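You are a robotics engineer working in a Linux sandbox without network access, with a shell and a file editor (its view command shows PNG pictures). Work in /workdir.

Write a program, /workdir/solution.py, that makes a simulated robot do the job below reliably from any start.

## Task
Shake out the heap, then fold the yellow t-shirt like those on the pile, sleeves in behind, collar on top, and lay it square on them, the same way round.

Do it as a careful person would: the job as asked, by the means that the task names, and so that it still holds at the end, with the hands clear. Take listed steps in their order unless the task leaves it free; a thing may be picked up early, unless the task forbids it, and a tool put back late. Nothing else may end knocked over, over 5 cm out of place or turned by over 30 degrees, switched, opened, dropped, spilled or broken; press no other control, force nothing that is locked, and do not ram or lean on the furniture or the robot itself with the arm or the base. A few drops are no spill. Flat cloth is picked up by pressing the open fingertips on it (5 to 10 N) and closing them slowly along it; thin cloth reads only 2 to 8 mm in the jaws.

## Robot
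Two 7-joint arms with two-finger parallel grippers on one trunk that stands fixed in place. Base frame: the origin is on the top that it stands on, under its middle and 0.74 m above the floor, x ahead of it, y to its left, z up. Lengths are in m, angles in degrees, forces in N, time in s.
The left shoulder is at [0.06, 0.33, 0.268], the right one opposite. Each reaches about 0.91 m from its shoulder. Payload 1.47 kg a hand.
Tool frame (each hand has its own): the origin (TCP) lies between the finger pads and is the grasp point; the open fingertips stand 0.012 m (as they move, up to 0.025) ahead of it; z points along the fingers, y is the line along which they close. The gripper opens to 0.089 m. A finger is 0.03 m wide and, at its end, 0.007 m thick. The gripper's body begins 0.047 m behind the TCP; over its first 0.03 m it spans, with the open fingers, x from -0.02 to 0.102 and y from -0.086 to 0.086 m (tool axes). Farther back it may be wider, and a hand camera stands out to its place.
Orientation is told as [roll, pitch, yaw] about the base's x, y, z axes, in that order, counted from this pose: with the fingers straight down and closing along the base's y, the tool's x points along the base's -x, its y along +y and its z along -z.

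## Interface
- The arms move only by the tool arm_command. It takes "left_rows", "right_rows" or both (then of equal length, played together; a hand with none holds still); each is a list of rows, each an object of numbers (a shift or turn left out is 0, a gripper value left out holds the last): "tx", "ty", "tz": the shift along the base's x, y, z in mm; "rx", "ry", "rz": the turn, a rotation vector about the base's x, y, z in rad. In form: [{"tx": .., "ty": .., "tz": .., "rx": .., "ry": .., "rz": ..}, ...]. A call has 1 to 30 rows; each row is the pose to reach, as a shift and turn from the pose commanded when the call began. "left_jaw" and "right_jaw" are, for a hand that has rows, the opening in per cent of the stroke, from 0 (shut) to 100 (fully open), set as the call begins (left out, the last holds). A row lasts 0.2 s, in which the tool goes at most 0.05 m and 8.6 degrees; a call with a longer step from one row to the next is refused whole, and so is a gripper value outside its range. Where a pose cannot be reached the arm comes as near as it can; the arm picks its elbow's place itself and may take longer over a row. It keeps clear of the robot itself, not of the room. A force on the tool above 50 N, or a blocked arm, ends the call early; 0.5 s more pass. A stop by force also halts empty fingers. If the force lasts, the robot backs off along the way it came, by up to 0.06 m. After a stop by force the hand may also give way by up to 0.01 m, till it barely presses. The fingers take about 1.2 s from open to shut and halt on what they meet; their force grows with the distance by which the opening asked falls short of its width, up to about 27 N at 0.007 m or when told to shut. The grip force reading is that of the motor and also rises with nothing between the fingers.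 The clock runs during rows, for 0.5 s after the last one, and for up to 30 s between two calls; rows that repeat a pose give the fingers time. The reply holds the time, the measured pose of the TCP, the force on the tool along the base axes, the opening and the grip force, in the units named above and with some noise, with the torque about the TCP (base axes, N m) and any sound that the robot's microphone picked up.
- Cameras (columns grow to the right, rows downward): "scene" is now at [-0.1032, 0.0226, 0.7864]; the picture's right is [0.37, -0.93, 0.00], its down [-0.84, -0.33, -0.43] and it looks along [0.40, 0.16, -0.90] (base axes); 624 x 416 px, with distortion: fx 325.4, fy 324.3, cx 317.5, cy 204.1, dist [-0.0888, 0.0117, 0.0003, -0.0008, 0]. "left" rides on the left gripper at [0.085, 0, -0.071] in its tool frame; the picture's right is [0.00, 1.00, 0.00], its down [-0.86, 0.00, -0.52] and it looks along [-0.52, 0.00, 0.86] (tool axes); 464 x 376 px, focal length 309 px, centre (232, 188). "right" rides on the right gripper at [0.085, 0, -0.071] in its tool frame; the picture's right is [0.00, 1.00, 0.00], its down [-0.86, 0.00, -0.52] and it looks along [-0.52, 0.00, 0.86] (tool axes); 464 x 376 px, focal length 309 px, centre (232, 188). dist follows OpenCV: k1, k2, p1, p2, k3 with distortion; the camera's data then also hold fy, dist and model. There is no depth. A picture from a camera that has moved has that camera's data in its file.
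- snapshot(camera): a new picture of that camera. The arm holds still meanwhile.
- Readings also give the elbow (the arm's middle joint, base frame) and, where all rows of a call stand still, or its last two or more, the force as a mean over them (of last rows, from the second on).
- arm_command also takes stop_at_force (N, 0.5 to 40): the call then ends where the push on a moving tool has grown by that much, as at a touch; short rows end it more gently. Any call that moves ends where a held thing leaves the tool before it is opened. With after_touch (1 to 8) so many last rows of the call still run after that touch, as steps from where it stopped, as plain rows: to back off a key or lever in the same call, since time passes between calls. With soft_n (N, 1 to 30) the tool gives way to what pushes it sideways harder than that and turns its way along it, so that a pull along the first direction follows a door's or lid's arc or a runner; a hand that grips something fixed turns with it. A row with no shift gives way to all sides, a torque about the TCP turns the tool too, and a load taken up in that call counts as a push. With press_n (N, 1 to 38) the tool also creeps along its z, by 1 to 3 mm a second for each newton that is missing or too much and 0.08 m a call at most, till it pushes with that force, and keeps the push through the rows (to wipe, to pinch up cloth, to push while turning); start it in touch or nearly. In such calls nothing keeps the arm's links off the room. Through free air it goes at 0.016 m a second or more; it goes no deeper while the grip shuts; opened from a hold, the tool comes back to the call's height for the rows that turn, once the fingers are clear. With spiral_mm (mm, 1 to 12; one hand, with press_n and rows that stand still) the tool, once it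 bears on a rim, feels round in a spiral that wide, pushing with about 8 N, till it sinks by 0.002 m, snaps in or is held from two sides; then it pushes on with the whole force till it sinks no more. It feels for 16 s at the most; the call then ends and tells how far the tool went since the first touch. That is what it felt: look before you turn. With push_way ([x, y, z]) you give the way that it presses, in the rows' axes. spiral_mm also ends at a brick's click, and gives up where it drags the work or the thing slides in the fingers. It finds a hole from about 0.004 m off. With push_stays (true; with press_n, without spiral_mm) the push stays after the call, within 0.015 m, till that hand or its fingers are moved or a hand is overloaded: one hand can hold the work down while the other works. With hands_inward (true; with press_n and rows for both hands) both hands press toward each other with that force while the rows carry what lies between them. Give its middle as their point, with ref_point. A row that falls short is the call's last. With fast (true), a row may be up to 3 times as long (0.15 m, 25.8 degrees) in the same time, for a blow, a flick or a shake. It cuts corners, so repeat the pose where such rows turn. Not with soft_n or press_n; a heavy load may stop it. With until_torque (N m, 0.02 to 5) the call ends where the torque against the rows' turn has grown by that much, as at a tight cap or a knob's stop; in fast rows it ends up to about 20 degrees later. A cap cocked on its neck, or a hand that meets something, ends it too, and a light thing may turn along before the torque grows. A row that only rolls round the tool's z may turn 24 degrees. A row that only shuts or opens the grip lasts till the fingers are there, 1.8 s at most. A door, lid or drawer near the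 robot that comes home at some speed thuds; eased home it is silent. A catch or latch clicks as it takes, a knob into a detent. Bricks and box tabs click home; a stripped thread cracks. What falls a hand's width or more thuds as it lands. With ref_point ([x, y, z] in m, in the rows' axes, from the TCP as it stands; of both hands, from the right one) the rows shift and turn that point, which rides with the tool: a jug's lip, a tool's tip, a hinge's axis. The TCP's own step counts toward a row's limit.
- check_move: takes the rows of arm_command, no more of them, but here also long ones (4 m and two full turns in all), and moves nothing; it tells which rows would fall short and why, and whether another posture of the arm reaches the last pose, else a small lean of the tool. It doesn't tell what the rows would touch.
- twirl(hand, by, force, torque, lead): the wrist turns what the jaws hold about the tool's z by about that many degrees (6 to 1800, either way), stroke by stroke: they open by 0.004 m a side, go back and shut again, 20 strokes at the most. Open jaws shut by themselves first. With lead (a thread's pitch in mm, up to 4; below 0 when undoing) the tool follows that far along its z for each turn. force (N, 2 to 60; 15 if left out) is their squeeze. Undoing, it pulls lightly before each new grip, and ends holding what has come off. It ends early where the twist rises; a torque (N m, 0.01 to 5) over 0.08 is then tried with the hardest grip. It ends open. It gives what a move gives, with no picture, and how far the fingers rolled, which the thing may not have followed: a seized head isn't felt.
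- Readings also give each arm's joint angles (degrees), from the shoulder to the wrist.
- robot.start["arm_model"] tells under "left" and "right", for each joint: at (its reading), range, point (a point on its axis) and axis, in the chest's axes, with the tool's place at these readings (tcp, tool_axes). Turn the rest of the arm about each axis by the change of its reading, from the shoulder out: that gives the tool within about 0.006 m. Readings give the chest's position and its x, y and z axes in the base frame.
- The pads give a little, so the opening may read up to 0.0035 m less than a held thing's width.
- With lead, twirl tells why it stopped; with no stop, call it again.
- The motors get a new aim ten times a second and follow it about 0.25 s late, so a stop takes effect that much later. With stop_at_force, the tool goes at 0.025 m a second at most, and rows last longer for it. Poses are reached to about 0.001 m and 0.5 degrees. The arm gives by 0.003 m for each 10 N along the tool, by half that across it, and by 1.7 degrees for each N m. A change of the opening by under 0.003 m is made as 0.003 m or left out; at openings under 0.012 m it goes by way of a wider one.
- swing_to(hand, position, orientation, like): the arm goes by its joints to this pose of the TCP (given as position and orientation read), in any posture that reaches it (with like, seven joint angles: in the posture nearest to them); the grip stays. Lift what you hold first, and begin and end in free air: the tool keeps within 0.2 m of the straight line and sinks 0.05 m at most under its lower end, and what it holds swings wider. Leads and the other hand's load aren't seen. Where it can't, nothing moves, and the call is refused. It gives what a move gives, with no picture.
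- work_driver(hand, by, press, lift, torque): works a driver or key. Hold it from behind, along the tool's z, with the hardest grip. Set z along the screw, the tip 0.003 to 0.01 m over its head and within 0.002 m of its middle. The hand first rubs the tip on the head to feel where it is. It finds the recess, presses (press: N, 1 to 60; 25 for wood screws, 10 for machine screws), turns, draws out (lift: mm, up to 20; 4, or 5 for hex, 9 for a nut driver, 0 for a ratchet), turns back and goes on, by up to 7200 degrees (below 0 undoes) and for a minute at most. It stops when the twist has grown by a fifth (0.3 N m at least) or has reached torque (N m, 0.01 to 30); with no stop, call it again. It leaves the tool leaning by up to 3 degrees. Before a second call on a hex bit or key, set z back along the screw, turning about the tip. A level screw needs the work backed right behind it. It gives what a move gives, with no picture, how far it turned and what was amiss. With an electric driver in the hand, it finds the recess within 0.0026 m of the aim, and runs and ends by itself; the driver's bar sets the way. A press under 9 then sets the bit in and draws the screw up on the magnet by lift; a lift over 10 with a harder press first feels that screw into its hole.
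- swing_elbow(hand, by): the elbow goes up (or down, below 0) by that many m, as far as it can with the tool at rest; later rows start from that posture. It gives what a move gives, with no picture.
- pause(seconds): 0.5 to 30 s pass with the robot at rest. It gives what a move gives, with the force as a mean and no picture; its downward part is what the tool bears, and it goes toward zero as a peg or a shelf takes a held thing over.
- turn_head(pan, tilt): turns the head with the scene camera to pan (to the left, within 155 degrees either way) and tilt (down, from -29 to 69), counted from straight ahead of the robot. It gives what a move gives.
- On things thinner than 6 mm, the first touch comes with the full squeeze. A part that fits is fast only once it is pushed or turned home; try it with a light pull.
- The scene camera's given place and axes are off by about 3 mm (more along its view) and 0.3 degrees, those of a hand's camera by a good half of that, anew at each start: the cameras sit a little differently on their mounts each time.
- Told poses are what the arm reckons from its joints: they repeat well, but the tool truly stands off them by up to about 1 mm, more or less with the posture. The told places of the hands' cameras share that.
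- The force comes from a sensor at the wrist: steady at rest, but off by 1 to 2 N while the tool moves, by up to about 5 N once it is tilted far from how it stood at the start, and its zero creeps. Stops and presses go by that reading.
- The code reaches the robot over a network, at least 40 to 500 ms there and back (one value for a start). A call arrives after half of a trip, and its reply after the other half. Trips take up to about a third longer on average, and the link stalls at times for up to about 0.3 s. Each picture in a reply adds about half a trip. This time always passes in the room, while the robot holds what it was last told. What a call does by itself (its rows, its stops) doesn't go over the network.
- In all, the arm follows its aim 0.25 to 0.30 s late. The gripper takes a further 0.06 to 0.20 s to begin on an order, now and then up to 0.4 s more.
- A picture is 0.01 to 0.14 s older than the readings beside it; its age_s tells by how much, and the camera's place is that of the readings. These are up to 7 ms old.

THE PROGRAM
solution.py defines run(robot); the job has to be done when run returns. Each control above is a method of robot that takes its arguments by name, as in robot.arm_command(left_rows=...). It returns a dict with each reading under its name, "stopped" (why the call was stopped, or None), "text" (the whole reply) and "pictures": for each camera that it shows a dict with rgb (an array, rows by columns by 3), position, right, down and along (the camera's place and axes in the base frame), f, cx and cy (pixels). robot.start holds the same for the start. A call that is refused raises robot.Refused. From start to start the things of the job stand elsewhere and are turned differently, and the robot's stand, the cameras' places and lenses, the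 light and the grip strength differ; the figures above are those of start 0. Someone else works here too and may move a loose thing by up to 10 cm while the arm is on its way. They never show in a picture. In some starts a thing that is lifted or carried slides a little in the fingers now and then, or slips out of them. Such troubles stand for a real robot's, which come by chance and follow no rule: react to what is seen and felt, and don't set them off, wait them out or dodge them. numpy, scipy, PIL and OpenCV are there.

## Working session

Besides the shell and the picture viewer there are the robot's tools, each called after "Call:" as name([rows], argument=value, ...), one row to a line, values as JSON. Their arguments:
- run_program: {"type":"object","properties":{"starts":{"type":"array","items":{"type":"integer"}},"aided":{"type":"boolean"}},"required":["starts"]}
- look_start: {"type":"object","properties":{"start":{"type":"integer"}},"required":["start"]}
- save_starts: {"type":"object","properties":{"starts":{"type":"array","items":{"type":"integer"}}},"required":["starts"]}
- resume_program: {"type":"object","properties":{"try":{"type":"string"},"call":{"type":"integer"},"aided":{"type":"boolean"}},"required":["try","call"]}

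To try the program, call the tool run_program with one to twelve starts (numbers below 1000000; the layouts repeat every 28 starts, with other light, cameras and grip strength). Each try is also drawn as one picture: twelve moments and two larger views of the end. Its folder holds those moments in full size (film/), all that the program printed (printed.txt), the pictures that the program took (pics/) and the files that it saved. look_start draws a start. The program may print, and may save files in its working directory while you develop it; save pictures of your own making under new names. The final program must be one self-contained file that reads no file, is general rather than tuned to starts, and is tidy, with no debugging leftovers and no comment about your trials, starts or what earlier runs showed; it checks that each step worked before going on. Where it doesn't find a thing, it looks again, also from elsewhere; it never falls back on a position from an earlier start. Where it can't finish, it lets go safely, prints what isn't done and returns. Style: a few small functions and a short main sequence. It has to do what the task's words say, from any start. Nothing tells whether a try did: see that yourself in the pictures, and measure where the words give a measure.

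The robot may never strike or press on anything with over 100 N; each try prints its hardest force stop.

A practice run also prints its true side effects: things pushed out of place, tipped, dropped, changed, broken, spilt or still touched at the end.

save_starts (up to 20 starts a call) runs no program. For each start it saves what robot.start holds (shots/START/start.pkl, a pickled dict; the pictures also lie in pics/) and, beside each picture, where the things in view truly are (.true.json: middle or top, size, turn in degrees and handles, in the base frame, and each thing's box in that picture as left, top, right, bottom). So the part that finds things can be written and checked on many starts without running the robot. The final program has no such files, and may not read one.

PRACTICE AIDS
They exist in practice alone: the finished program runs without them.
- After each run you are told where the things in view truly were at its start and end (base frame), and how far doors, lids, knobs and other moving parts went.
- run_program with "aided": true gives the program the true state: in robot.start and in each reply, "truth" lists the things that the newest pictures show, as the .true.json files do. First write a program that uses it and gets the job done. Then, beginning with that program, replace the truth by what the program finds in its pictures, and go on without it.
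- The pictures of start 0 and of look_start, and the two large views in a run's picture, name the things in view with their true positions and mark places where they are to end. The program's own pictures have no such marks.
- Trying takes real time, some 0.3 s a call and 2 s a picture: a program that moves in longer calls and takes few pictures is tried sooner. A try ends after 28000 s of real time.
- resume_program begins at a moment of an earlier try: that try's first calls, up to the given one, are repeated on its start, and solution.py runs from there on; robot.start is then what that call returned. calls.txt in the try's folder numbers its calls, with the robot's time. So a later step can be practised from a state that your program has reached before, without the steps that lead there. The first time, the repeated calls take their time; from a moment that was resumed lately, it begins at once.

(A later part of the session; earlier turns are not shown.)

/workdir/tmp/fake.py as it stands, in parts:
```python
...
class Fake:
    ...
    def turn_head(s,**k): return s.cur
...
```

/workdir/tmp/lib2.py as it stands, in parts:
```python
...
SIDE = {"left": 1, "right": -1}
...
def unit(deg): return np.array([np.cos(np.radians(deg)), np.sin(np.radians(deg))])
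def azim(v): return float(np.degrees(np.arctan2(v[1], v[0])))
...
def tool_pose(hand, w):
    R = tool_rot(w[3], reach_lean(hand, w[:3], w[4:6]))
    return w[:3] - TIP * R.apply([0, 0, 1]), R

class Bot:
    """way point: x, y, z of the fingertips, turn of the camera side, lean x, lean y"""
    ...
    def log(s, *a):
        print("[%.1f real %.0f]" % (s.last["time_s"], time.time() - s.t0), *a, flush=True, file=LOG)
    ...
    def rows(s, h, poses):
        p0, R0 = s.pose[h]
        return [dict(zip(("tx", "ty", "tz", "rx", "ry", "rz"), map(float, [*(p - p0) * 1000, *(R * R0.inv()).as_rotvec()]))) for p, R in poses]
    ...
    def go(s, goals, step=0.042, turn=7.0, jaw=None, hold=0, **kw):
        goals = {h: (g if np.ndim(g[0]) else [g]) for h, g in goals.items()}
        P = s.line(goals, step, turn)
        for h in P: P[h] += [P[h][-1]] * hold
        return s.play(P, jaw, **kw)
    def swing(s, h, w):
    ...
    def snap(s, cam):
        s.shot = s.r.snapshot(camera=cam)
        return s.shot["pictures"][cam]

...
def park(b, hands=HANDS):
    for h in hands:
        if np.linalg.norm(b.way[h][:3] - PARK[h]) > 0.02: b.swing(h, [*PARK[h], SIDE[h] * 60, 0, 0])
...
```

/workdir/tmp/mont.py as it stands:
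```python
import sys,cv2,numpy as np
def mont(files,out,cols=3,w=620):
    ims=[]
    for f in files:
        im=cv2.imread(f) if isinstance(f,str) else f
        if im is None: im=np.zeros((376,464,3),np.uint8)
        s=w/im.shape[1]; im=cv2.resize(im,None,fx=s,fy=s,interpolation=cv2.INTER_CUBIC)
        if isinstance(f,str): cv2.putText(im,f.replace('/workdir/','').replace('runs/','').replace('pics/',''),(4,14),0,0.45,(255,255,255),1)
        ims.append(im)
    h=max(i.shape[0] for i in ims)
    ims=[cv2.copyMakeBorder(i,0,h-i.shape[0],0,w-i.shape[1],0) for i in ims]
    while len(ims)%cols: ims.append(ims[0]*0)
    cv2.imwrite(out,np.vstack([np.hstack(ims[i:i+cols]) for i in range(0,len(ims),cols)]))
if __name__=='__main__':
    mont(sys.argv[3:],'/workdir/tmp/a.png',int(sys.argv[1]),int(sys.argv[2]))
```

View /workdir/tmp/a.png

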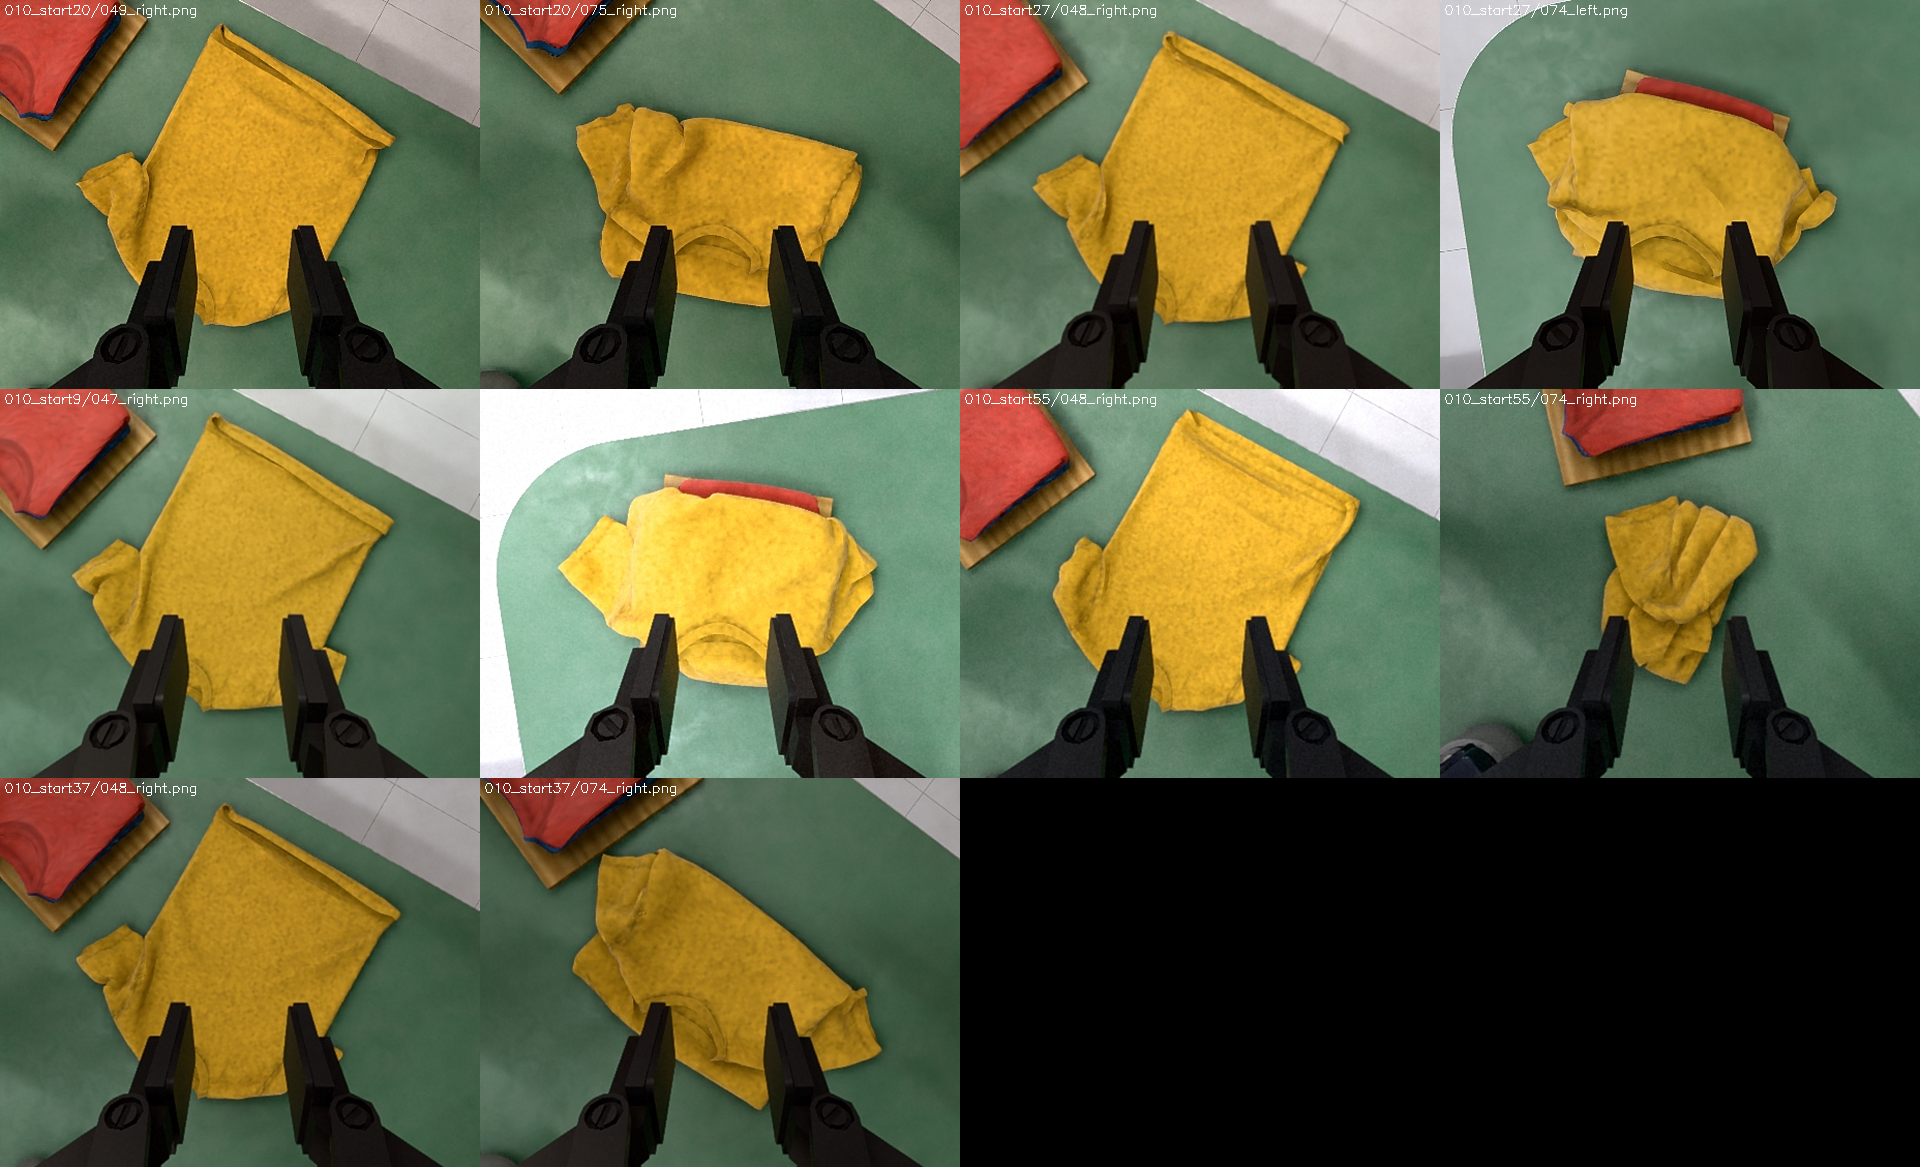

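```bash
cd /workdir; python3 - <<'EOF'
import json,cv2,numpy as np
L=json.load(open('tmp/layouts.json'))
print(type(L), L[0] if isinstance(L,list) else L['0'])
EOF
```

```text
<class 'dict'> {'table': [0.12929833086813697, 0.16368049174481694, 0.785639957972787], 'board': [0.449, 0.185, 48.0], 'pile': [0.451, 0.178, 49.0], 'heap': [0.213, 0.093]}
```

```bash
cd /workdir; cat > tmp/draw_lay.py <<'EOF'
import json,cv2,numpy as np
L=json.load(open('/workdir/tmp/layouts.json'))
S=230
def px(p): p=np.atleast_2d(p); return np.stack([(0.75-p[:,1])*S,(0.85-p[:,0])*S],-1).round().astype(np.int32)
def R(a): return np.array([[np.cos(a),-np.sin(a)],[np.sin(a),np.cos(a)]])
def table(l):
    cx,cy,a=l['table']; r=0.175; P=[]
    for k,(sx,sy) in enumerate([(1,1),(-1,1),(-1,-1),(1,-1)]):
        for t in np.linspace(0,np.pi/2,10)+k*np.pi/2: P.append([sx*(0.4-r)+r*np.cos(t),sy*(0.6-r)+r*np.sin(t)])
    return np.array(P)@R(a).T+[cx,cy]
def rect(c,yaw,w,h): return np.array([[w,h],[-w,h],[-w,-h],[w,-h]])/2@R(np.radians(yaw)).T+c
def base(k):
    l=L[str(k)]; im=np.full((int(1.2*S),int(1.5*S),3),230,np.uint8)
    cv2.fillPoly(im,[px(table(l))],(120,160,110))
    cv2.fillPoly(im,[px(rect(l['board'][:2],l['board'][2],0.22,0.25))],(90,160,200))
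    cv2.fillPoly(im,[px(rect(l['pile'][:2],l['pile'][2],0.189,0.229))],(70,70,220))
    a=np.radians(l['pile'][2]+90); c=np.array(l['pile'][:2])+0.1*np.array([np.cos(a),np.sin(a)])
    cv2.circle(im,tuple(px(c)[0].tolist()),6,(0,0,90),-1)
    for p,r in(((0.06,0.33),0.066),((0.06,-0.33),0.066),((0,0),0.05)): cv2.circle(im,tuple(px(p)[0].tolist()),int(r*S),(60,60,60),-1)
    cv2.putText(im,str(k),(5,20),0,0.6,(0,0,0),2)
    return im
if __name__=='__main__':
    ims=[]
    for k in range(28):
        im=base(k); cv2.circle(im,tuple(px(L[str(k)]['heap'])[0].tolist()),int(0.11*S),(0,200,240),2); ims.append(im)
    ims+=[ims[0]*0]*2
    cv2.imwrite('/workdir/tmp/a.png',np.vstack([np.hstack(ims[i:i+6]) for i in range(0,30,6)]))
EOF
python3 tmp/draw_lay.py
```

```text
(no output)
```

View /workdir/tmp/a.png

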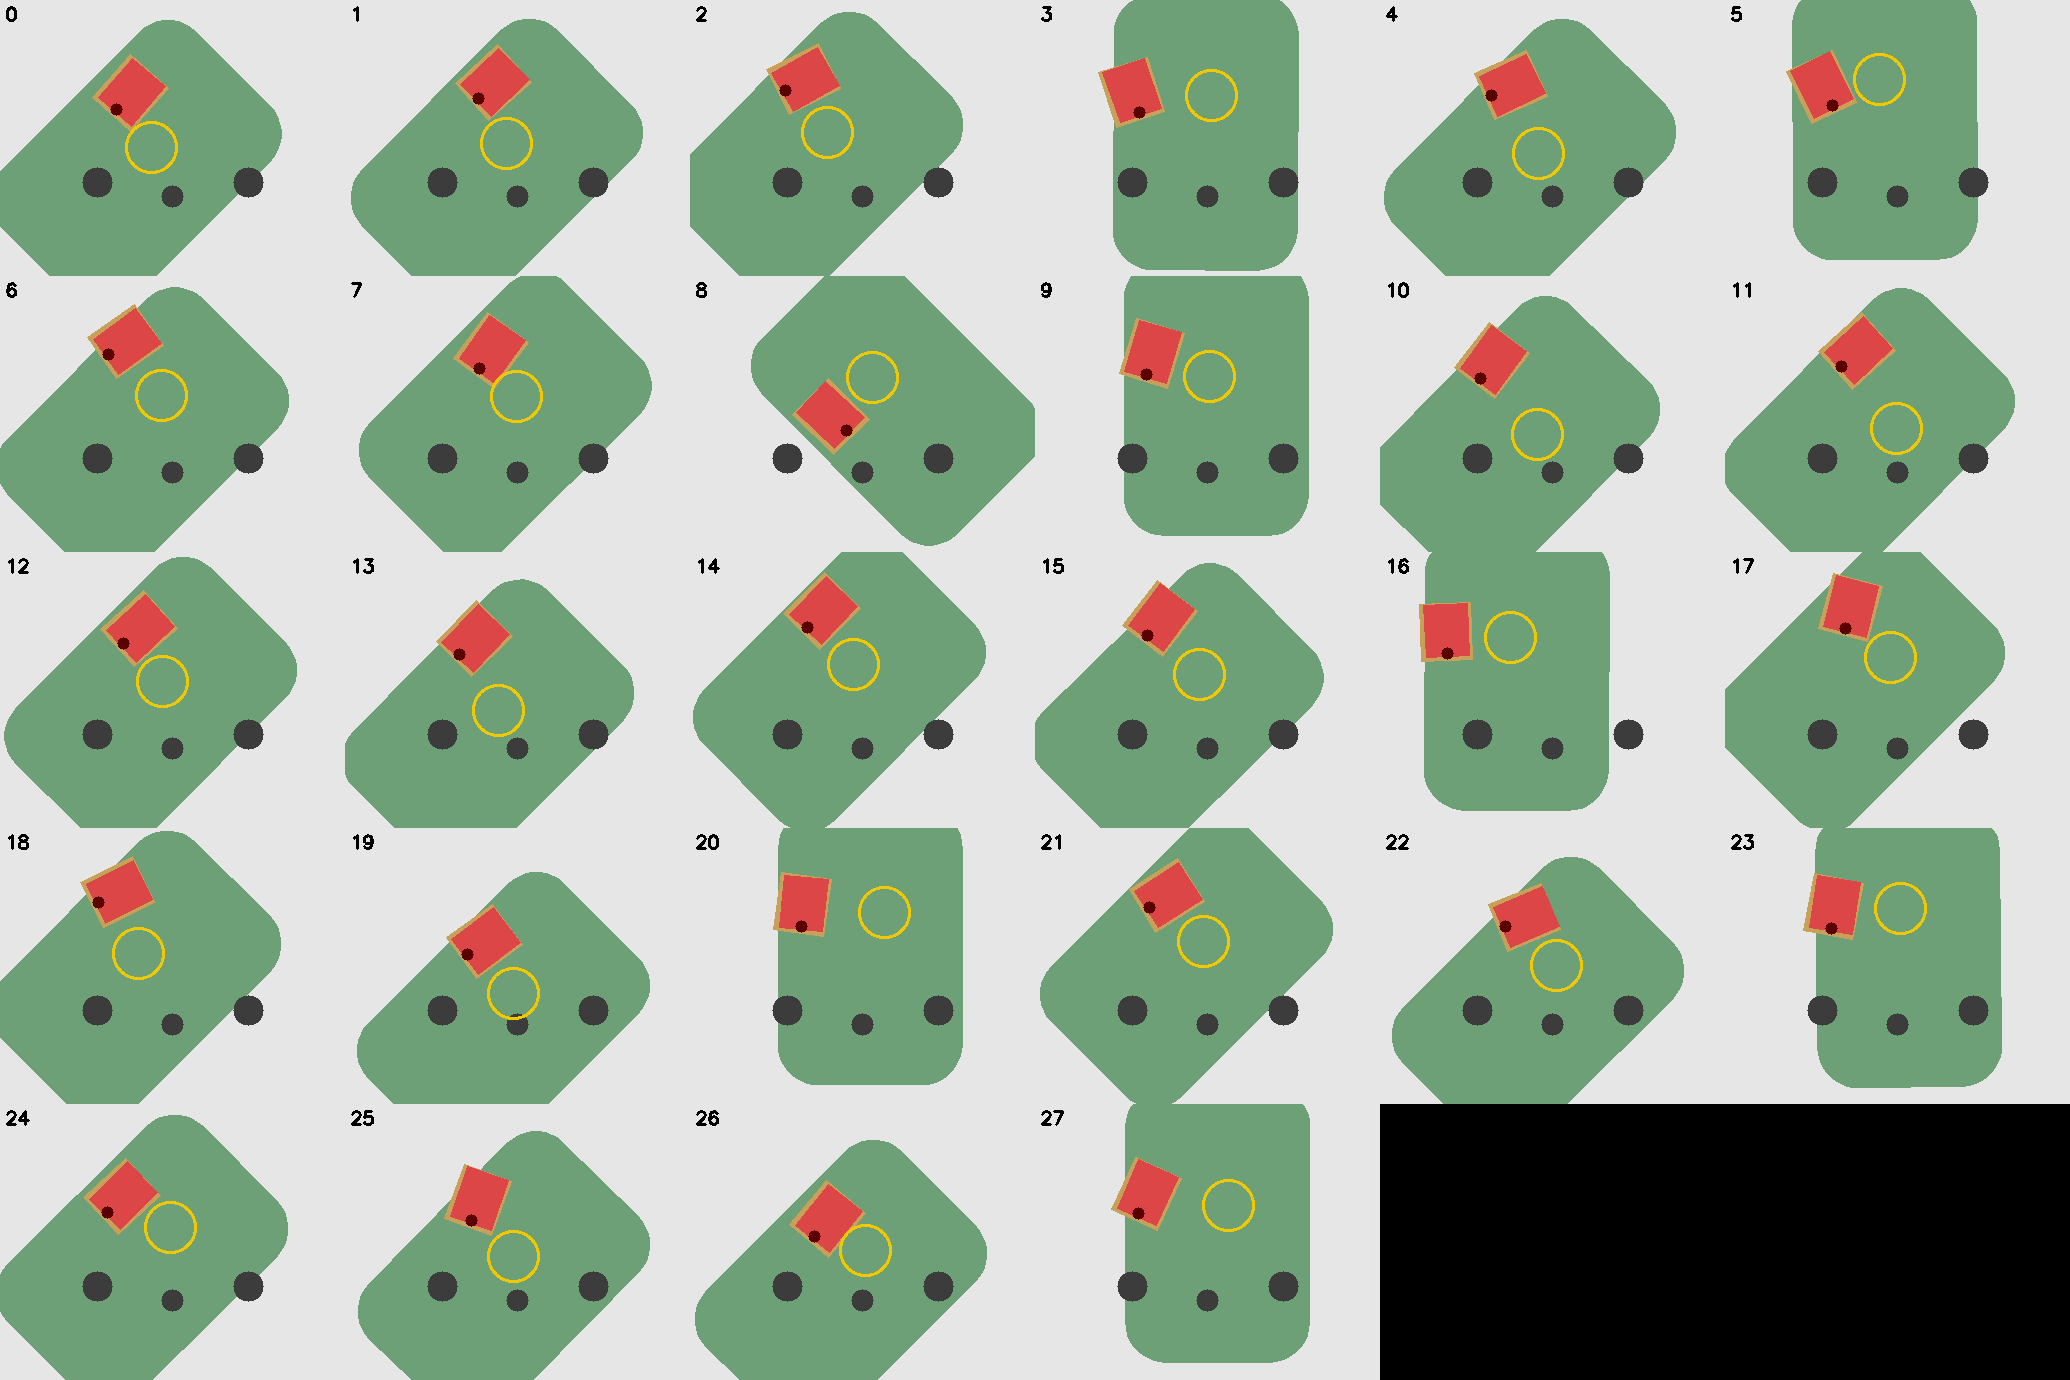

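```bash
cd /workdir; sed -i 's/sx\*(0.4-r)+r\*np.cos(t),sy\*(0.6-r)/sx*(0.6-r)+r*np.cos(t),sy*(0.4-r)/' tmp/draw_lay.py; python3 tmp/draw_lay.py
```

```text
(no output)
```

View /workdir/tmp/a.png

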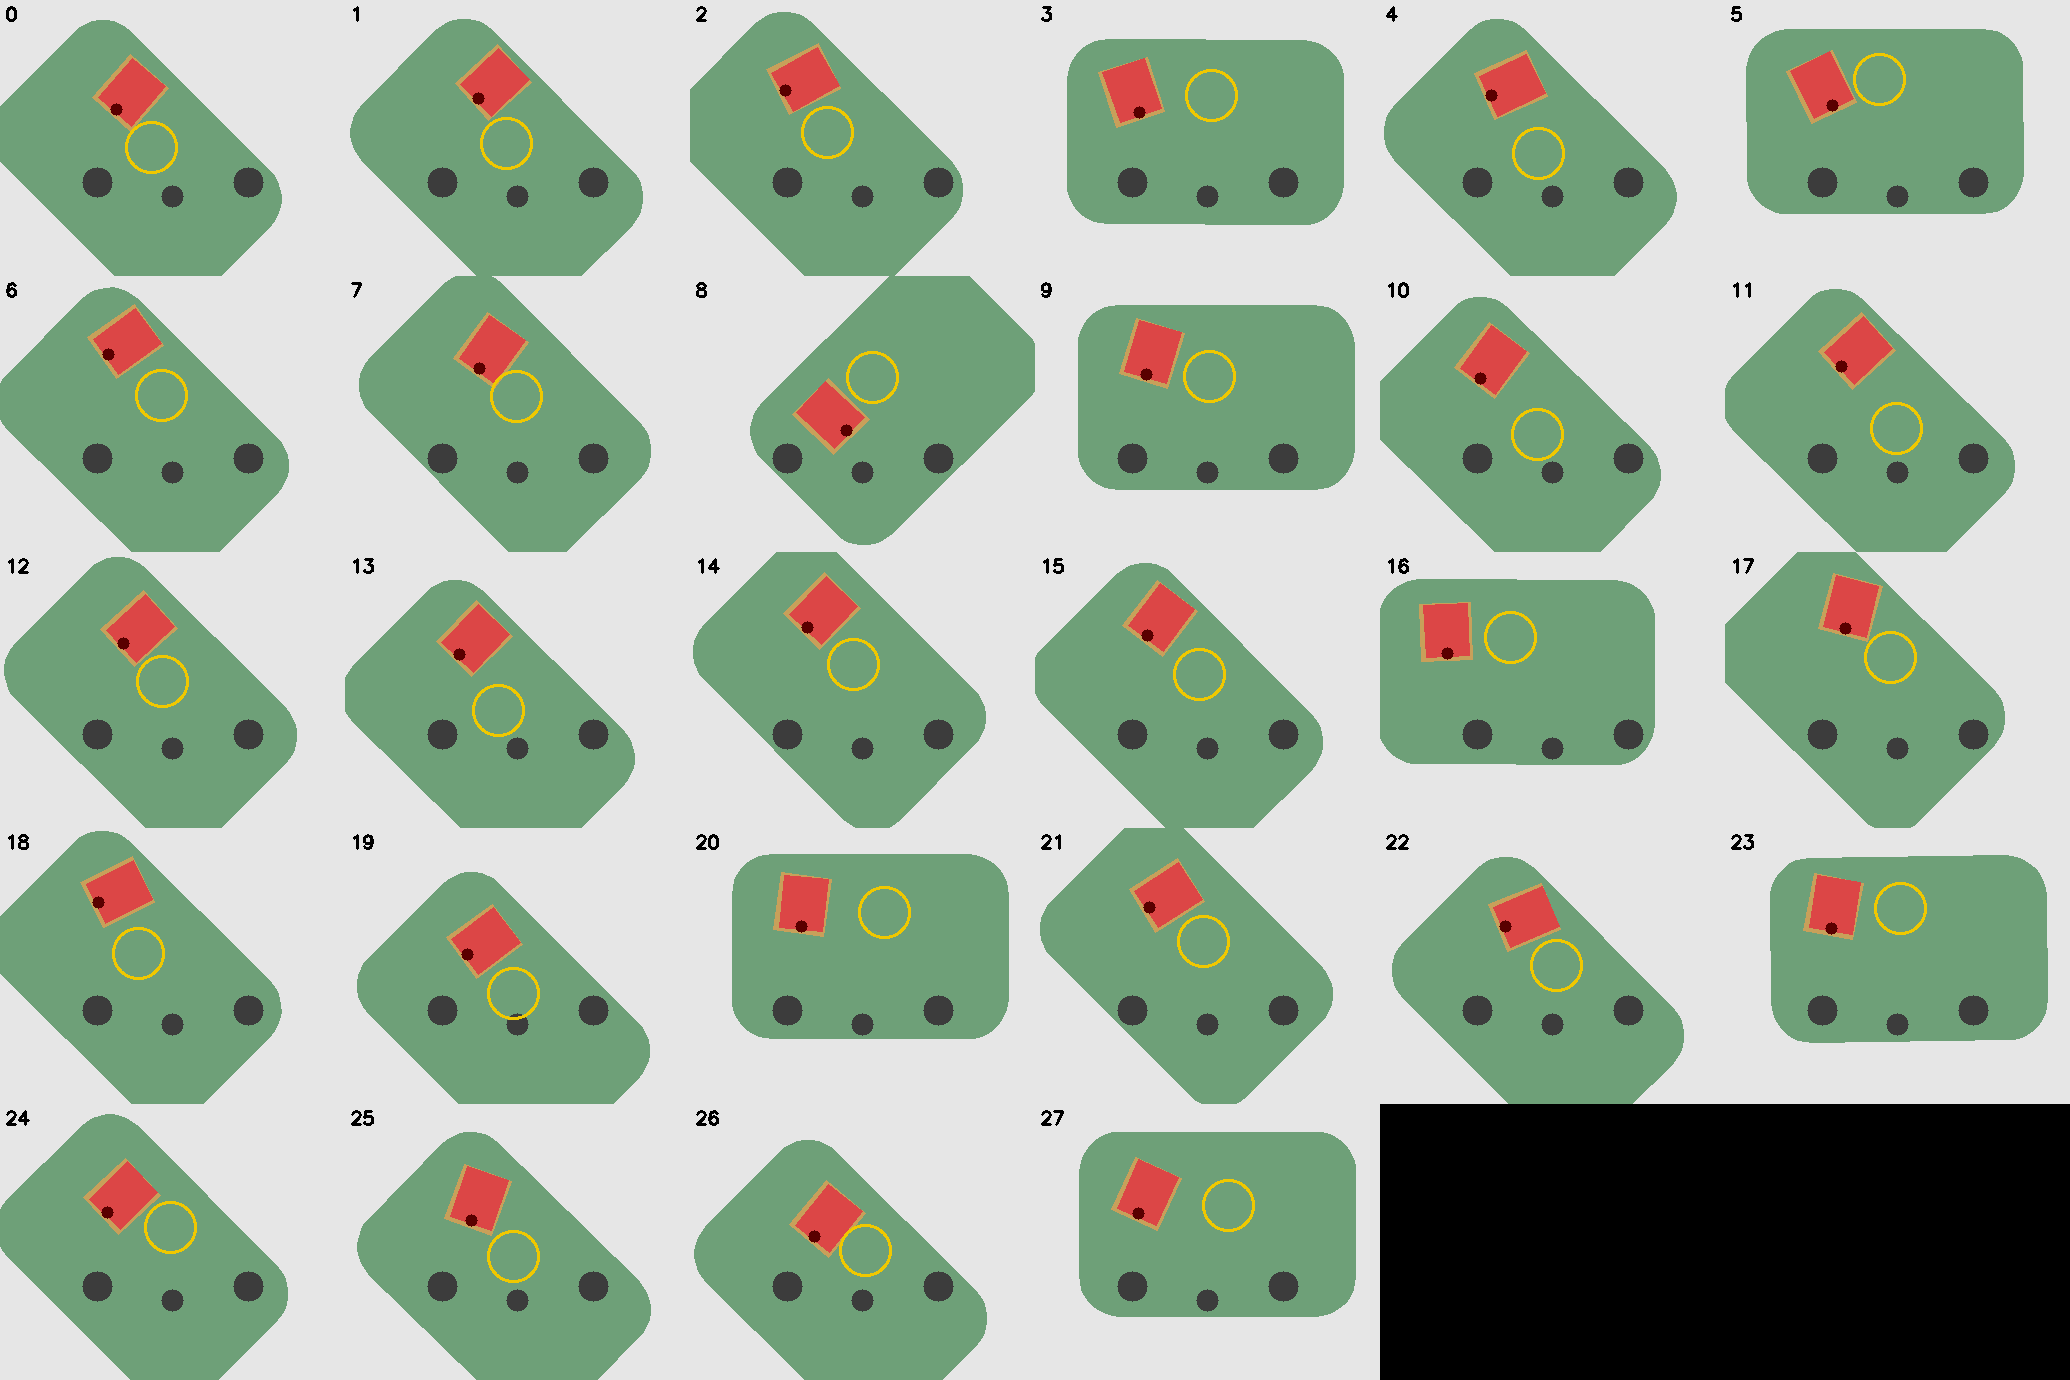

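```bash
cd /workdir; grep -E "shut|stretched|laid" runs/010_start55/log.txt | sed -E 's/ q=\[[^]]*\]//g' | cut -c1-260; grep -rl check_move runs/*/solution.py; grep -h -i -A3 "check" runs/00[34]*/printed.txt | head -30; cat runs/010_start55/calls.txt | sed -n 38,50p | cut -c1-200; python3 tmp/mont.py 3 600 runs/010_start55/pics/046_scene.png runs/010_start55/pics/063_scene.png runs/010_start55/film/0[78]*
```

```text
[21.8 real 82] shut l w=[0.447, 0.005, 0.005, -10.9, 0.276, -0.155] F=[0.0, -0.9, 5.8] gap=0.0041 gf=20| r w=[0.451, -0.188, 0.005, -10.9, 0.019, 0.098] F=[-0.4, 0.7, 5.7] gap=0.0027 gf=20|
[28.8 real 138] stretched 0.428 l w=[0.348, 0.094, 0.396, -12.3, -0.51, 0.009] F=[0.1, -1.5, -0.2] gap=0.0041 gf=20| r w=[0.348, -0.333, 0.396, -12.6, 0.119, 0.076] F=[-0.1, 1.1, -0.7] gap=0.0027 gf=20|
[37.9 real 209] laid l w=[0.56, 0.09, 0.012, -12.295, 0.0, 0.0] F=[-0.1, -1.3, 0.8] gap=0.0041 gf=20| r w=[0.56, -0.33, 0.012, -12.595, 0.0, 0.0] F=[0.2, 0.3, 0.3] gap=0.0027 gf=20|
[63.5 real 287] shut l w=[0.304, -0.013, 0.003, 97.5, 0.284, 0.138] F=[-0.4, 0.7, 6.6] gap=0.0041 gf=20| r w=[0.344, -0.294, 0.003, -82.3, 0.311, -0.059] F=[0.5, 1.4, 5.7] gap=0.0041 gf=20|
[68.7 real 324] stretched 0.306 l w=[0.358, 0.034, 0.467, 89.399, -0.303, -0.297] F=[0.0, -2.4, -0.1] gap=0.0041 gf=20| r w=[0.358, -0.272, 0.467, -90.299, -0.398, 0.402] F=[0.1, 1.7, -0.2] gap=0.0041 gf=20|
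[80.4 real 396] laid l w=[0.64, 0.029, 0.012, 89.444, 0.0, 0.0] F=[-0.2, -1.1, 0.0] gap=0.0041 gf=20| r w=[0.64, -0.269, 0.012, -90.254, 0.0, 0.0] F=[-0.6, 1.0, -0.3] gap=0.0041 gf=20|
[113.4 real 459] shut l w=[0.3, 0.017, 0.003, 89.901, 0.199, -0.3] F=[1.2, 0.4, 6.1] gap=0.0027 gf=20| r w=[0.3, -0.231, 0.003, -90.201, 0.301, 0.299] F=[0.4, 0.3, 5.5] gap=0.0000 gf=14|
[119.0 real 489] stretched 0.288 l w=[0.38, 0.024, 0.45, 90.006, 0.0, 0.0] F=[0.0, 0.0, -0.6] gap=0.0027 gf=20| r w=[0.38, -0.264, 0.45, -90.095, 0.0, 0.0] F=[-0.4, -0.3, -0.1] gap=0.0000 gf=13|
[131.1 real 561] half laid l w=[0.302, 0.02, 0.012, 115.006, 0.0, 0.0] F=[1.2, 1.8, 8.3] gap=0.0027 gf=20| r w=[0.42, -0.235, 0.012, -65.095, 0.0, 0.0] F=[-0.5, -0.4, -0.4] gap=0.0000 gf=13|
38 102.4 s swing_to
39 107.0 s swing_to
40 109.0 s arm_command
41 111.0 s arm_command
42 113.4 s arm_command
43 117.4 s arm_command
44 119.0 s arm_command
45 120.1 s arm_command
46 123.0 s arm_command
47 123.3 s snapshot
48 125.2 s arm_command
49 131.1 s arm_command
50 133.7 s arm_command
```

View /workdir/tmp/a.png

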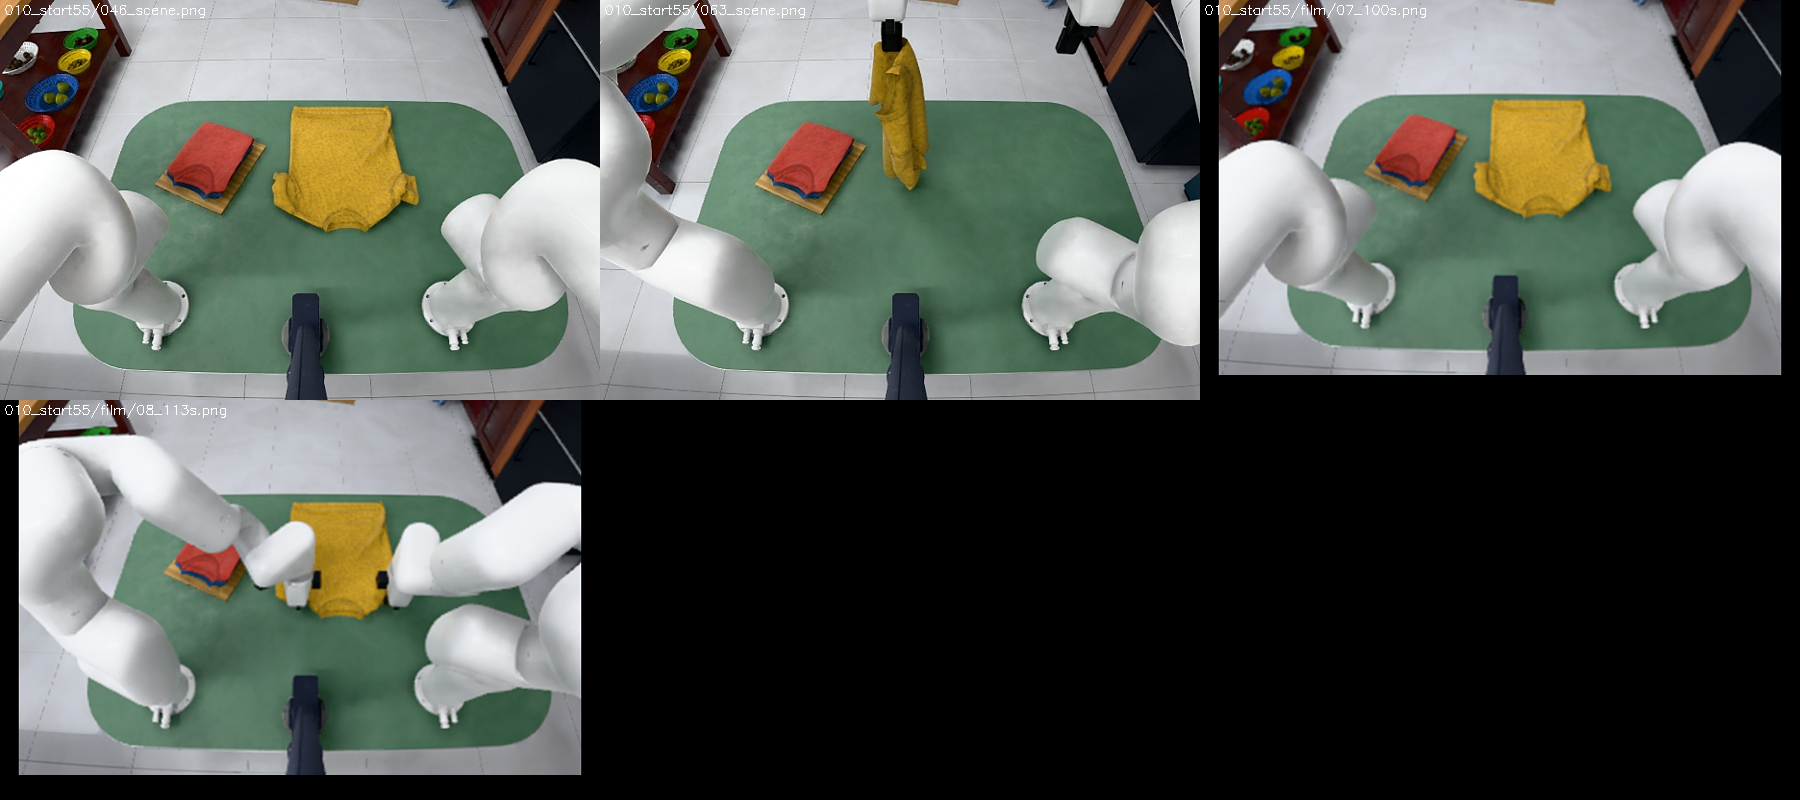

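```bash
cd /workdir; cat > tmp/exp.py <<'EOF'
def check(b, ways):
    a = {h + "_rows": b.rows(h, [tool_pose(h, np.array(w, float)) for w in W]) for h, W in ways.items()}
    return b.r.check_move(**a)

def main(robot, b):
    var = int(os.getcwd().split("start")[-1]) % 28; b.log("variant", var)
    park(b); out = {}
    if var in (20, 27, 9, 3):
        h = "left" if var in (20, 9) else "right"; sg = SIDE[h]
        b.swing(h, [0.35, sg * 0.05, 0.22, -sg * 45, 0, 0])
        first = True
        for x in np.arange(0.0, 0.33, 0.04):
            for y in np.arange(-0.24, 0.25, 0.04):
                if np.hypot(x, y) < 0.06 or np.hypot(x - 0.06, y - sg * 0.33) < 0.15: continue
                phi = azim([x - 0.06, y - sg * 0.33])
                for d in ((-135, -45, 45, 135) if var in (20, 27) else (-90, 0, 90)):
                    t = phi + d
                    r = check(b, {h: [[0.35, sg * 0.05, 0.22, (t - sg * 45) / 2, 0, 0], [x, y, 0.15, t, 0, 0], [x, y, 0.003, t, 0, 0]]})
                    if first: b.log(r); first = False
                    out[round(x, 2), round(y, 2), d] = r["text"]
            pickle.dump(out, open("out.pkl", "wb"))
    elif var == 23:
        b.swing("left", [0.35, 0.15, 0.22, 0, 0, 0]); b.swing("right", [0.35, -0.2, 0.22, 0, 0, 0])
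        for name, m, l in (("a", (0.35, 0.0), 90), ("b", (0.24, -0.02), 135), ("c", (0.4, 0.12), 135), ("d", (0.5, 0.25), 165), ("e", (0.42, -0.1), 30)):
            for w in (0.12, 0.14, 0.16, 0.18, 0.2):
                for cl, cr in ((0, -180), (-180, -180), (0, 0), (-90, -90)):
                    for ll, lr in ((0, 0), (0, 20), (15, 15)):
                        W = {}
                        for h, c, le in (("left", cl, ll), ("right", cr, lr)):
                            sg = SIDE[h]; p = np.array(m) + sg * unit(l) * w / 2; p0 = np.array(m) + sg * unit(l) * 0.16
                            W[h] = [[*b.way[h][:3], (l + c) / 2, 0, 0], [*p0, 0.2, l + c, *(-sg * unit(l) * le)], [*p, 0.15, l + c, *(-sg * unit(l) * le)], [*p, 0.003, l + c, *(-sg * unit(l) * le)]]
                        out[name, w, cl, cr, ll, lr] = check(b, W)["text"]
            pickle.dump(out, open("out.pkl", "wb"))
    else:
        for h, tip, t, lean in (("right", [0.42, -0.12, 0.25], 165, 165), ("left", [0.25, 0.35, 0.3], -120, -125)):
            for le in (40, 70):
                try:
                    b.swing(h, [*tip, t, *unit(lean) * le]); b.go({h: b.way[h]}, jaw=100); b.snap(h)
                except (Short, robot.Refused) as e: b.log(repr(e))
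            park(b)
        for pan, tilt in ((0, 69), (-20, 69), (20, 69), (20, 60)):
            b.last = robot.turn_head(pan=pan, tilt=tilt); p = b.snap("scene"); b.log(pan, tilt, p["position"])

def run(robot):
    b = Bot(robot)
    try: main(robot, b)
    except (Short, robot.Refused) as e:
        import traceback; b.log(traceback.format_exc()); print("aborted", repr(e))
EOF
cat tmp/lib2.py tmp/exp.py > solution.py
```

```text
(no output)
```

Call:
run_program(starts=[20,27,9,3,23,26], aided=true)

```text
start 20: the program ran to its end; ended at 166 s after 411 calls; force stops 0; side effects: none; picture: runs/011_start20/film.png
truly, at the start (base frame, m): yellow t-shirt middle [0.484, -0.093, 0.028], its own corners (two of the hem, then the upper outer ends) [[0.545, -0.119, 0.002], [0.527, -0.029, 0.002], [0.5, 0.002, 0.001], [0.518, -0.18, 0.001]], the middle of its top edge [0.388, -0.061, 0.002], 20% lying open; folded red t-shirt middle [0.524, 0.258, 0.039], turned 84.0 degrees; folded blue t-shirt middle [0.515, 0.272, 0.018], turned 81.0 degrees; bamboo board middle [0.518, 0.262, 0.004], turned 82.0 degrees
truly, at the end (base frame, m): yellow t-shirt middle [0.484, -0.093, 0.028], its own corners (two of the hem, then the upper outer ends) [[0.545, -0.119, 0.002], [0.527, -0.029, 0.002], [0.5, 0.002, 0.001], [0.518, -0.18, 0.001]], the middle of its top edge [0.388, -0.061, 0.002], 20% lying open; folded red t-shirt middle [0.524, 0.258, 0.039], turned 84.0 degrees; folded blue t-shirt middle [0.515, 0.272, 0.018], turned 81.0 degrees; bamboo board middle [0.518, 0.262, 0.004], turned 82.0 degrees

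start 27: the program ran to its end; ended at 93 s after 411 calls; force stops 0; side effects: none; picture: runs/011_start27/film.png
truly, at the start (base frame, m): yellow t-shirt middle [0.413, -0.088, 0.028], its own corners (two of the hem, then the upper outer ends) [[0.464, -0.13, 0.002], [0.473, -0.038, 0.002], [0.456, -0.001, 0.001], [0.421, -0.181, 0.001]], the middle of its top edge [0.33, -0.029, 0.002], 20% lying open; folded red t-shirt middle [0.466, 0.262, 0.039], turned 66.0 degrees; folded blue t-shirt middle [0.461, 0.268, 0.018], turned 64.0 degrees; bamboo board middle [0.461, 0.268, 0.004], turned 65.0 degrees
truly, at the end (base frame, m): yellow t-shirt middle [0.413, -0.088, 0.028], its own corners (two of the hem, then the upper outer ends) [[0.464, -0.13, 0.002], [0.473, -0.038, 0.002], [0.456, -0.001, 0.001], [0.421, -0.181, 0.001]], the middle of its top edge [0.33, -0.029, 0.002], 20% lying open; folded red t-shirt middle [0.466, 0.262, 0.039], turned 66.0 degrees; folded blue t-shirt middle [0.461, 0.268, 0.018], turned 64.0 degrees; bamboo board middle [0.461, 0.268, 0.004], turned 65.0 degrees

start 9: the program ran to its end; ended at 32 s after 309 calls; force stops 0; side effects: none; picture: runs/011_start9/film.png
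truly, at the start (base frame, m): yellow t-shirt middle [0.416, -0.006, 0.028], its own corners (two of the hem, then the upper outer ends) [[0.481, -0.016, 0.002], [0.442, 0.067, 0.002], [0.408, 0.09, 0.001], [0.47, -0.082, 0.001]], the middle of its top edge [0.315, 0.002, 0.002], 20% lying open; folded red t-shirt middle [0.521, 0.239, 0.039], turned 74.0 degrees; folded blue t-shirt middle [0.514, 0.25, 0.018], turned 72.0 degrees; bamboo board middle [0.515, 0.244, 0.004], turned 73.0 degrees
truly, at the end (base frame, m): yellow t-shirt middle [0.416, -0.006, 0.028], its own corners (two of the hem, then the upper outer ends) [[0.481, -0.016, 0.002], [0.442, 0.067, 0.002], [0.408, 0.09, 0.001], [0.47, -0.082, 0.001]], the middle of its top edge [0.315, 0.002, 0.002], 20% lying open; folded red t-shirt middle [0.521, 0.239, 0.039], turned 74.0 degrees; folded blue t-shirt middle [0.514, 0.25, 0.018], turned 72.0 degrees; bamboo board middle [0.515, 0.244, 0.004], turned 73.0 degrees

start 3: the program ran to its end; ended at 131 s after 309 calls; force stops 0; side effects: none; picture: runs/011_start3/film.png
truly, at the start (base frame, m): yellow t-shirt middle [0.437, -0.016, 0.028], its own corners (two of the hem, then the upper outer ends) [[0.5, -0.033, 0.002], [0.471, 0.054, 0.002], [0.44, 0.08, 0.001], [0.482, -0.098, 0.001]], the middle of its top edge [0.337, 0.003, 0.002], 20% lying open; folded red t-shirt middle [0.459, 0.33, 0.039], turned 109.0 degrees; folded blue t-shirt middle [0.446, 0.331, 0.018], turned 107.0 degrees; bamboo board middle [0.451, 0.331, 0.004], turned 108.0 degrees
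truly, at the end (base frame, m): yellow t-shirt middle [0.437, -0.016, 0.028], its own corners (two of the hem, then the upper outer ends) [[0.5, -0.033, 0.002], [0.471, 0.054, 0.002], [0.44, 0.08, 0.001], [0.482, -0.098, 0.001]], the middle of its top edge [0.337, 0.003, 0.002], 20% lying open; folded red t-shirt middle [0.459, 0.33, 0.039], turned 109.0 degrees

start 23: the program ran to its end; ended at 119 s after 304 calls; force stops 0; side effects: none; picture: runs/011_start23/film.png
truly, at the start (base frame, m): yellow t-shirt middle [0.5, -0.009, 0.028], its own corners (two of the hem, then the upper outer ends) [[0.563, -0.026, 0.002], [0.534, 0.06, 0.002], [0.503, 0.087, 0.001], [0.545, -0.091, 0.001]], the middle of its top edge [0.4, 0.01, 0.002], 20% lying open; folded red t-shirt middle [0.516, 0.275, 0.039], turned 81.0 degrees; folded blue t-shirt middle [0.507, 0.289, 0.018], turned 78.0 degrees; bamboo board middle [0.51, 0.28, 0.004], turned 79.0 degrees
truly, at the end (base frame, m): yellow t-shirt middle [0.5, -0.009, 0.028], its own corners (two of the hem, then the upper outer ends) [[0.563, -0.026, 0.002], [0.534, 0.06, 0.002], [0.503, 0.087, 0.001], [0.545, -0.091, 0.001]], the middle of its top edge [0.4, 0.01, 0.002], 20% lying open; folded red t-shirt middle [0.516, 0.275, 0.039], turned 81.0 degrees; folded blue t-shirt middle [0.507, 0.289, 0.018], turned 78.0 degrees; bamboo board middle [0.51, 0.28, 0.004], turned 79.0 degrees

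start 26: the program ran to its end; ended at 36 s after 24 calls; force stops 0; side effects: none; picture: runs/011_start26/film.png
truly, at the start (base frame, m): yellow t-shirt middle [0.214, -0.011, 0.028], its own corners (two of the hem, then the upper outer ends) [[0.243, -0.069, 0.002], [0.288, 0.011, 0.002], [0.288, 0.051, 0.003], [0.183, -0.099, 0.001]], the middle of its top edge [0.161, 0.077, 0.002], 21% lying open; folded red t-shirt middle [0.355, 0.147, 0.039], turned 51.0 degrees; folded blue t-shirt middle [0.347, 0.159, 0.018], turned 49.0 degrees; bamboo board middle [0.352, 0.154, 0.004], turned 50.0 degrees
truly, at the end (base frame, m): yellow t-shirt middle [0.214, -0.011, 0.028], its own corners (two of the hem, then the upper outer ends) [[0.243, -0.069, 0.002], [0.288, 0.011, 0.002], [0.288, 0.051, 0.003], [0.183, -0.099, 0.001]], the middle of its top edge [0.161, 0.077, 0.002], 21% lying open
```

```bash
cd /workdir; sed -n 5p runs/011_start20/log.txt | cut -c1-1500; cat runs/011_start26/log.txt | cut -c1-200; python3 - <<'EOF'
import pickle,collections,re
o={}
for s in (20,27,9,3,23):
    o[s]=pickle.load(open(f'runs/011_start{s}/out.pkl','rb'))
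c=collections.Counter(re.sub(r'-?[\d.]+','#',t) for s in o for t in o[s].values())
for k,v in c.most_common(14): print(v,repr(k[:500]))
EOF
python3 tmp/mont.py 4 480 runs/011_start26/pics/0[0-9][1-9]*.png runs/011_start26/pics/0[1-9]0*.png
```

```text
[10.7 real 12] {'stopped': None, 'text': 'left hand would fall short: row 2, 3 (row 2: the arm would meet the other arm; short by 0.153 m and 89.0 degrees; no clear posture reaches the last pose from here; it does with the tool turned by [-12.0, -9.0, 0.0] degrees about the base axes)', 'left hand would fall short': 'row 2, 3 (row 2: the arm would meet the other arm; short by 0.153 m and 89.0 degrees; no clear posture reaches the last pose from here; it does with the tool turned by [-12.0, -9.0, 0.0] degrees about the base axes)', 'truth': [{'name': 'yellow t-shirt', 'centre': [0.484, -0.093, 0.028], 'corners': [[0.468, -0.192, 0.038], [0.566, -0.182, 0.013], [0.513, 0.015, 0.011], [0.374, -0.031, 0.008]], 'top_z': 0.073, 'own_corners': [[0.545, -0.119, 0.002], [0.527, -0.029, 0.002], [0.5, 0.002, 0.001], [0.518, -0.18, 0.001]], 'lies_open': 0.2, 'neck': [0.388, -0.061, 0.002]}, {'name': 'folded red t-shirt', 'centre': [0.524, 0.258, 0.039], 'size': [0.189, 0.229, 0.021], 'yaw': 84.0, 'tilt': 0, 'foot_top_z': [0.029, 0.05]}, {'name': 'folded blue t-shirt', 'centre': [0.515, 0.272, 0.018], 'size': [0.189, 0.229, 0.021], 'yaw': 81.0, 'tilt': 0, 'foot_top_z': [0.006, 0.03]}, {'name': 'bamboo board', 'centre': [0.518, 0.262, 0.004], 'size': [0.22, 0.25, 0.008], 'yaw': 82.0, 'tilt': 0, 'foot_top_z': [0.0, 0.008]}], 'pictures': {}}
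[0.0 real 0] variant 26
[3.5 real 3]    swing left [0.2, 0.62, 0.3, 60.0, 0.0, 0.0] took 3.5 [-65.8, -30.8, 1.1, 129.6, 0.8, 81.1, -4.8] []
[7.2 real 6]    swing right [0.2, -0.62, 0.3, -60.0, 0.0, 0.0] took 3.7 [-65.8, -30.6, 1.1, 129.5, 0.5, 81.2, -4.9] []
[10.8 real 10]    swing right [0.42, -0.12, 0.25, 165.0, -38.637, 10.353] took 3.6 [3.2, 18.4, 16.1, 90.4, 17.2, 105.2, -145.5] []
[13.5 real 12]    swing right [0.42, -0.12, 0.25, 165.0, -67.615, 18.117] took 1.7 [-9.6, 45.9, 33.1, 70.2, 21.2, 125.4, -134.1] []
[18.1 real 17]    swing right [0.2, -0.62, 0.3, -60.0, 0.0, 0.0] took 3.7 [-66.4, -30.5, 1.5, 129.4, 0.9, 81.3, -5.0] []
[21.6 real 21]    swing left [0.25, 0.35, 0.3, -120.0, -22.943, -32.766] took 3.5 [3.1, -29.8, -26.9, 129.8, 11.1, 109.7, -136.1] []
[24.2 real 24]    swing left [0.25, 0.35, 0.3, -120.0, -40.15, -57.341] took 1.7 [4.9, -3.7, -41.0, 122.9, 21.4, 126.1, -153.1] []
[29.2 real 30]    swing left [0.2, 0.62, 0.3, 60.0, 0.0, 0.0] took 4.1 [-65.9, -30.6, 1.2, 129.4, 0.7, 81.2, -4.8] []
[30.4 real 32] 0 69 [-1.040e-01 -1.000e-04  7.822e-01]
[32.2 real 34] -20 69 [-0.1074 -0.0192  0.7822]
[34.1 real 37] 20 69 [-0.1074  0.019   0.7822]
[35.6 real 39] 20 60 [-0.0972  0.0227  0.7917]
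1294 'every row is in reach'
54 'right hand would fall short: row #, # (row #: the arm would meet the other arm; short by # m and # degrees; no clear posture reaches the last pose from here; it does with the tool turned by [#, #, #] degrees about the base axes)'
53 'left hand would fall short: row #, # (row #: the arm would meet the other arm; short by # m and # degrees; no clear posture reaches the last pose from here; it does with the tool turned by [#, #, #] degrees about the base axes)'
27 'left hand would fall short: row #, # (row #: the arm would meet the other arm; short by # m and # degrees; another posture of the arm reaches the last pose)'
27 "left hand would fall short: row # (row #: the arm would meet the robot's body; short by # m and # degrees; another posture of the arm reaches the last pose)"
26 'right hand would fall short: row #, # (row #: the arm would meet the other arm; short by # m and # degrees; another posture of the arm reaches the last pose)'
24 'left hand would fall short: row #, # (row #: the arm would meet the other arm; short by # m and # degrees; no clear posture reaches the last pose from here)'
24 "left hand would fall short: row # (row #: the arm would meet the robot's body; short by # m and # degrees; no clear posture reaches the last pose from here)"
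24 "right hand would fall short: row # (row #: the arm would meet the robot's body; short by # m and # degrees; no clear posture reaches the last pose from here)"
24 'right hand would fall short: row #, # (row #: the arm would meet the other arm; short by # m and # degrees; no clear posture reaches the last pose from here)'
17 'right hand would fall short: row # (row #: the arm would meet the other arm; short by # m and # degrees; another posture of the arm reaches the last pose)'
16 'left hand would fall short: row # (row #: joint #, # at its end (# is at the shoulder); short by # m and # degrees; another posture of the arm reaches the last pose)'
16 'right hand would fall short: row # (row #: joint #, # at its end (# is at the shoulder); short by # m and # degrees; another posture of the arm reaches the last pose)'
15 'left hand would fall short: row # (row #: the arm would meet the other arm; short by # m and # degrees; another posture of the arm reaches the last pose)'
```

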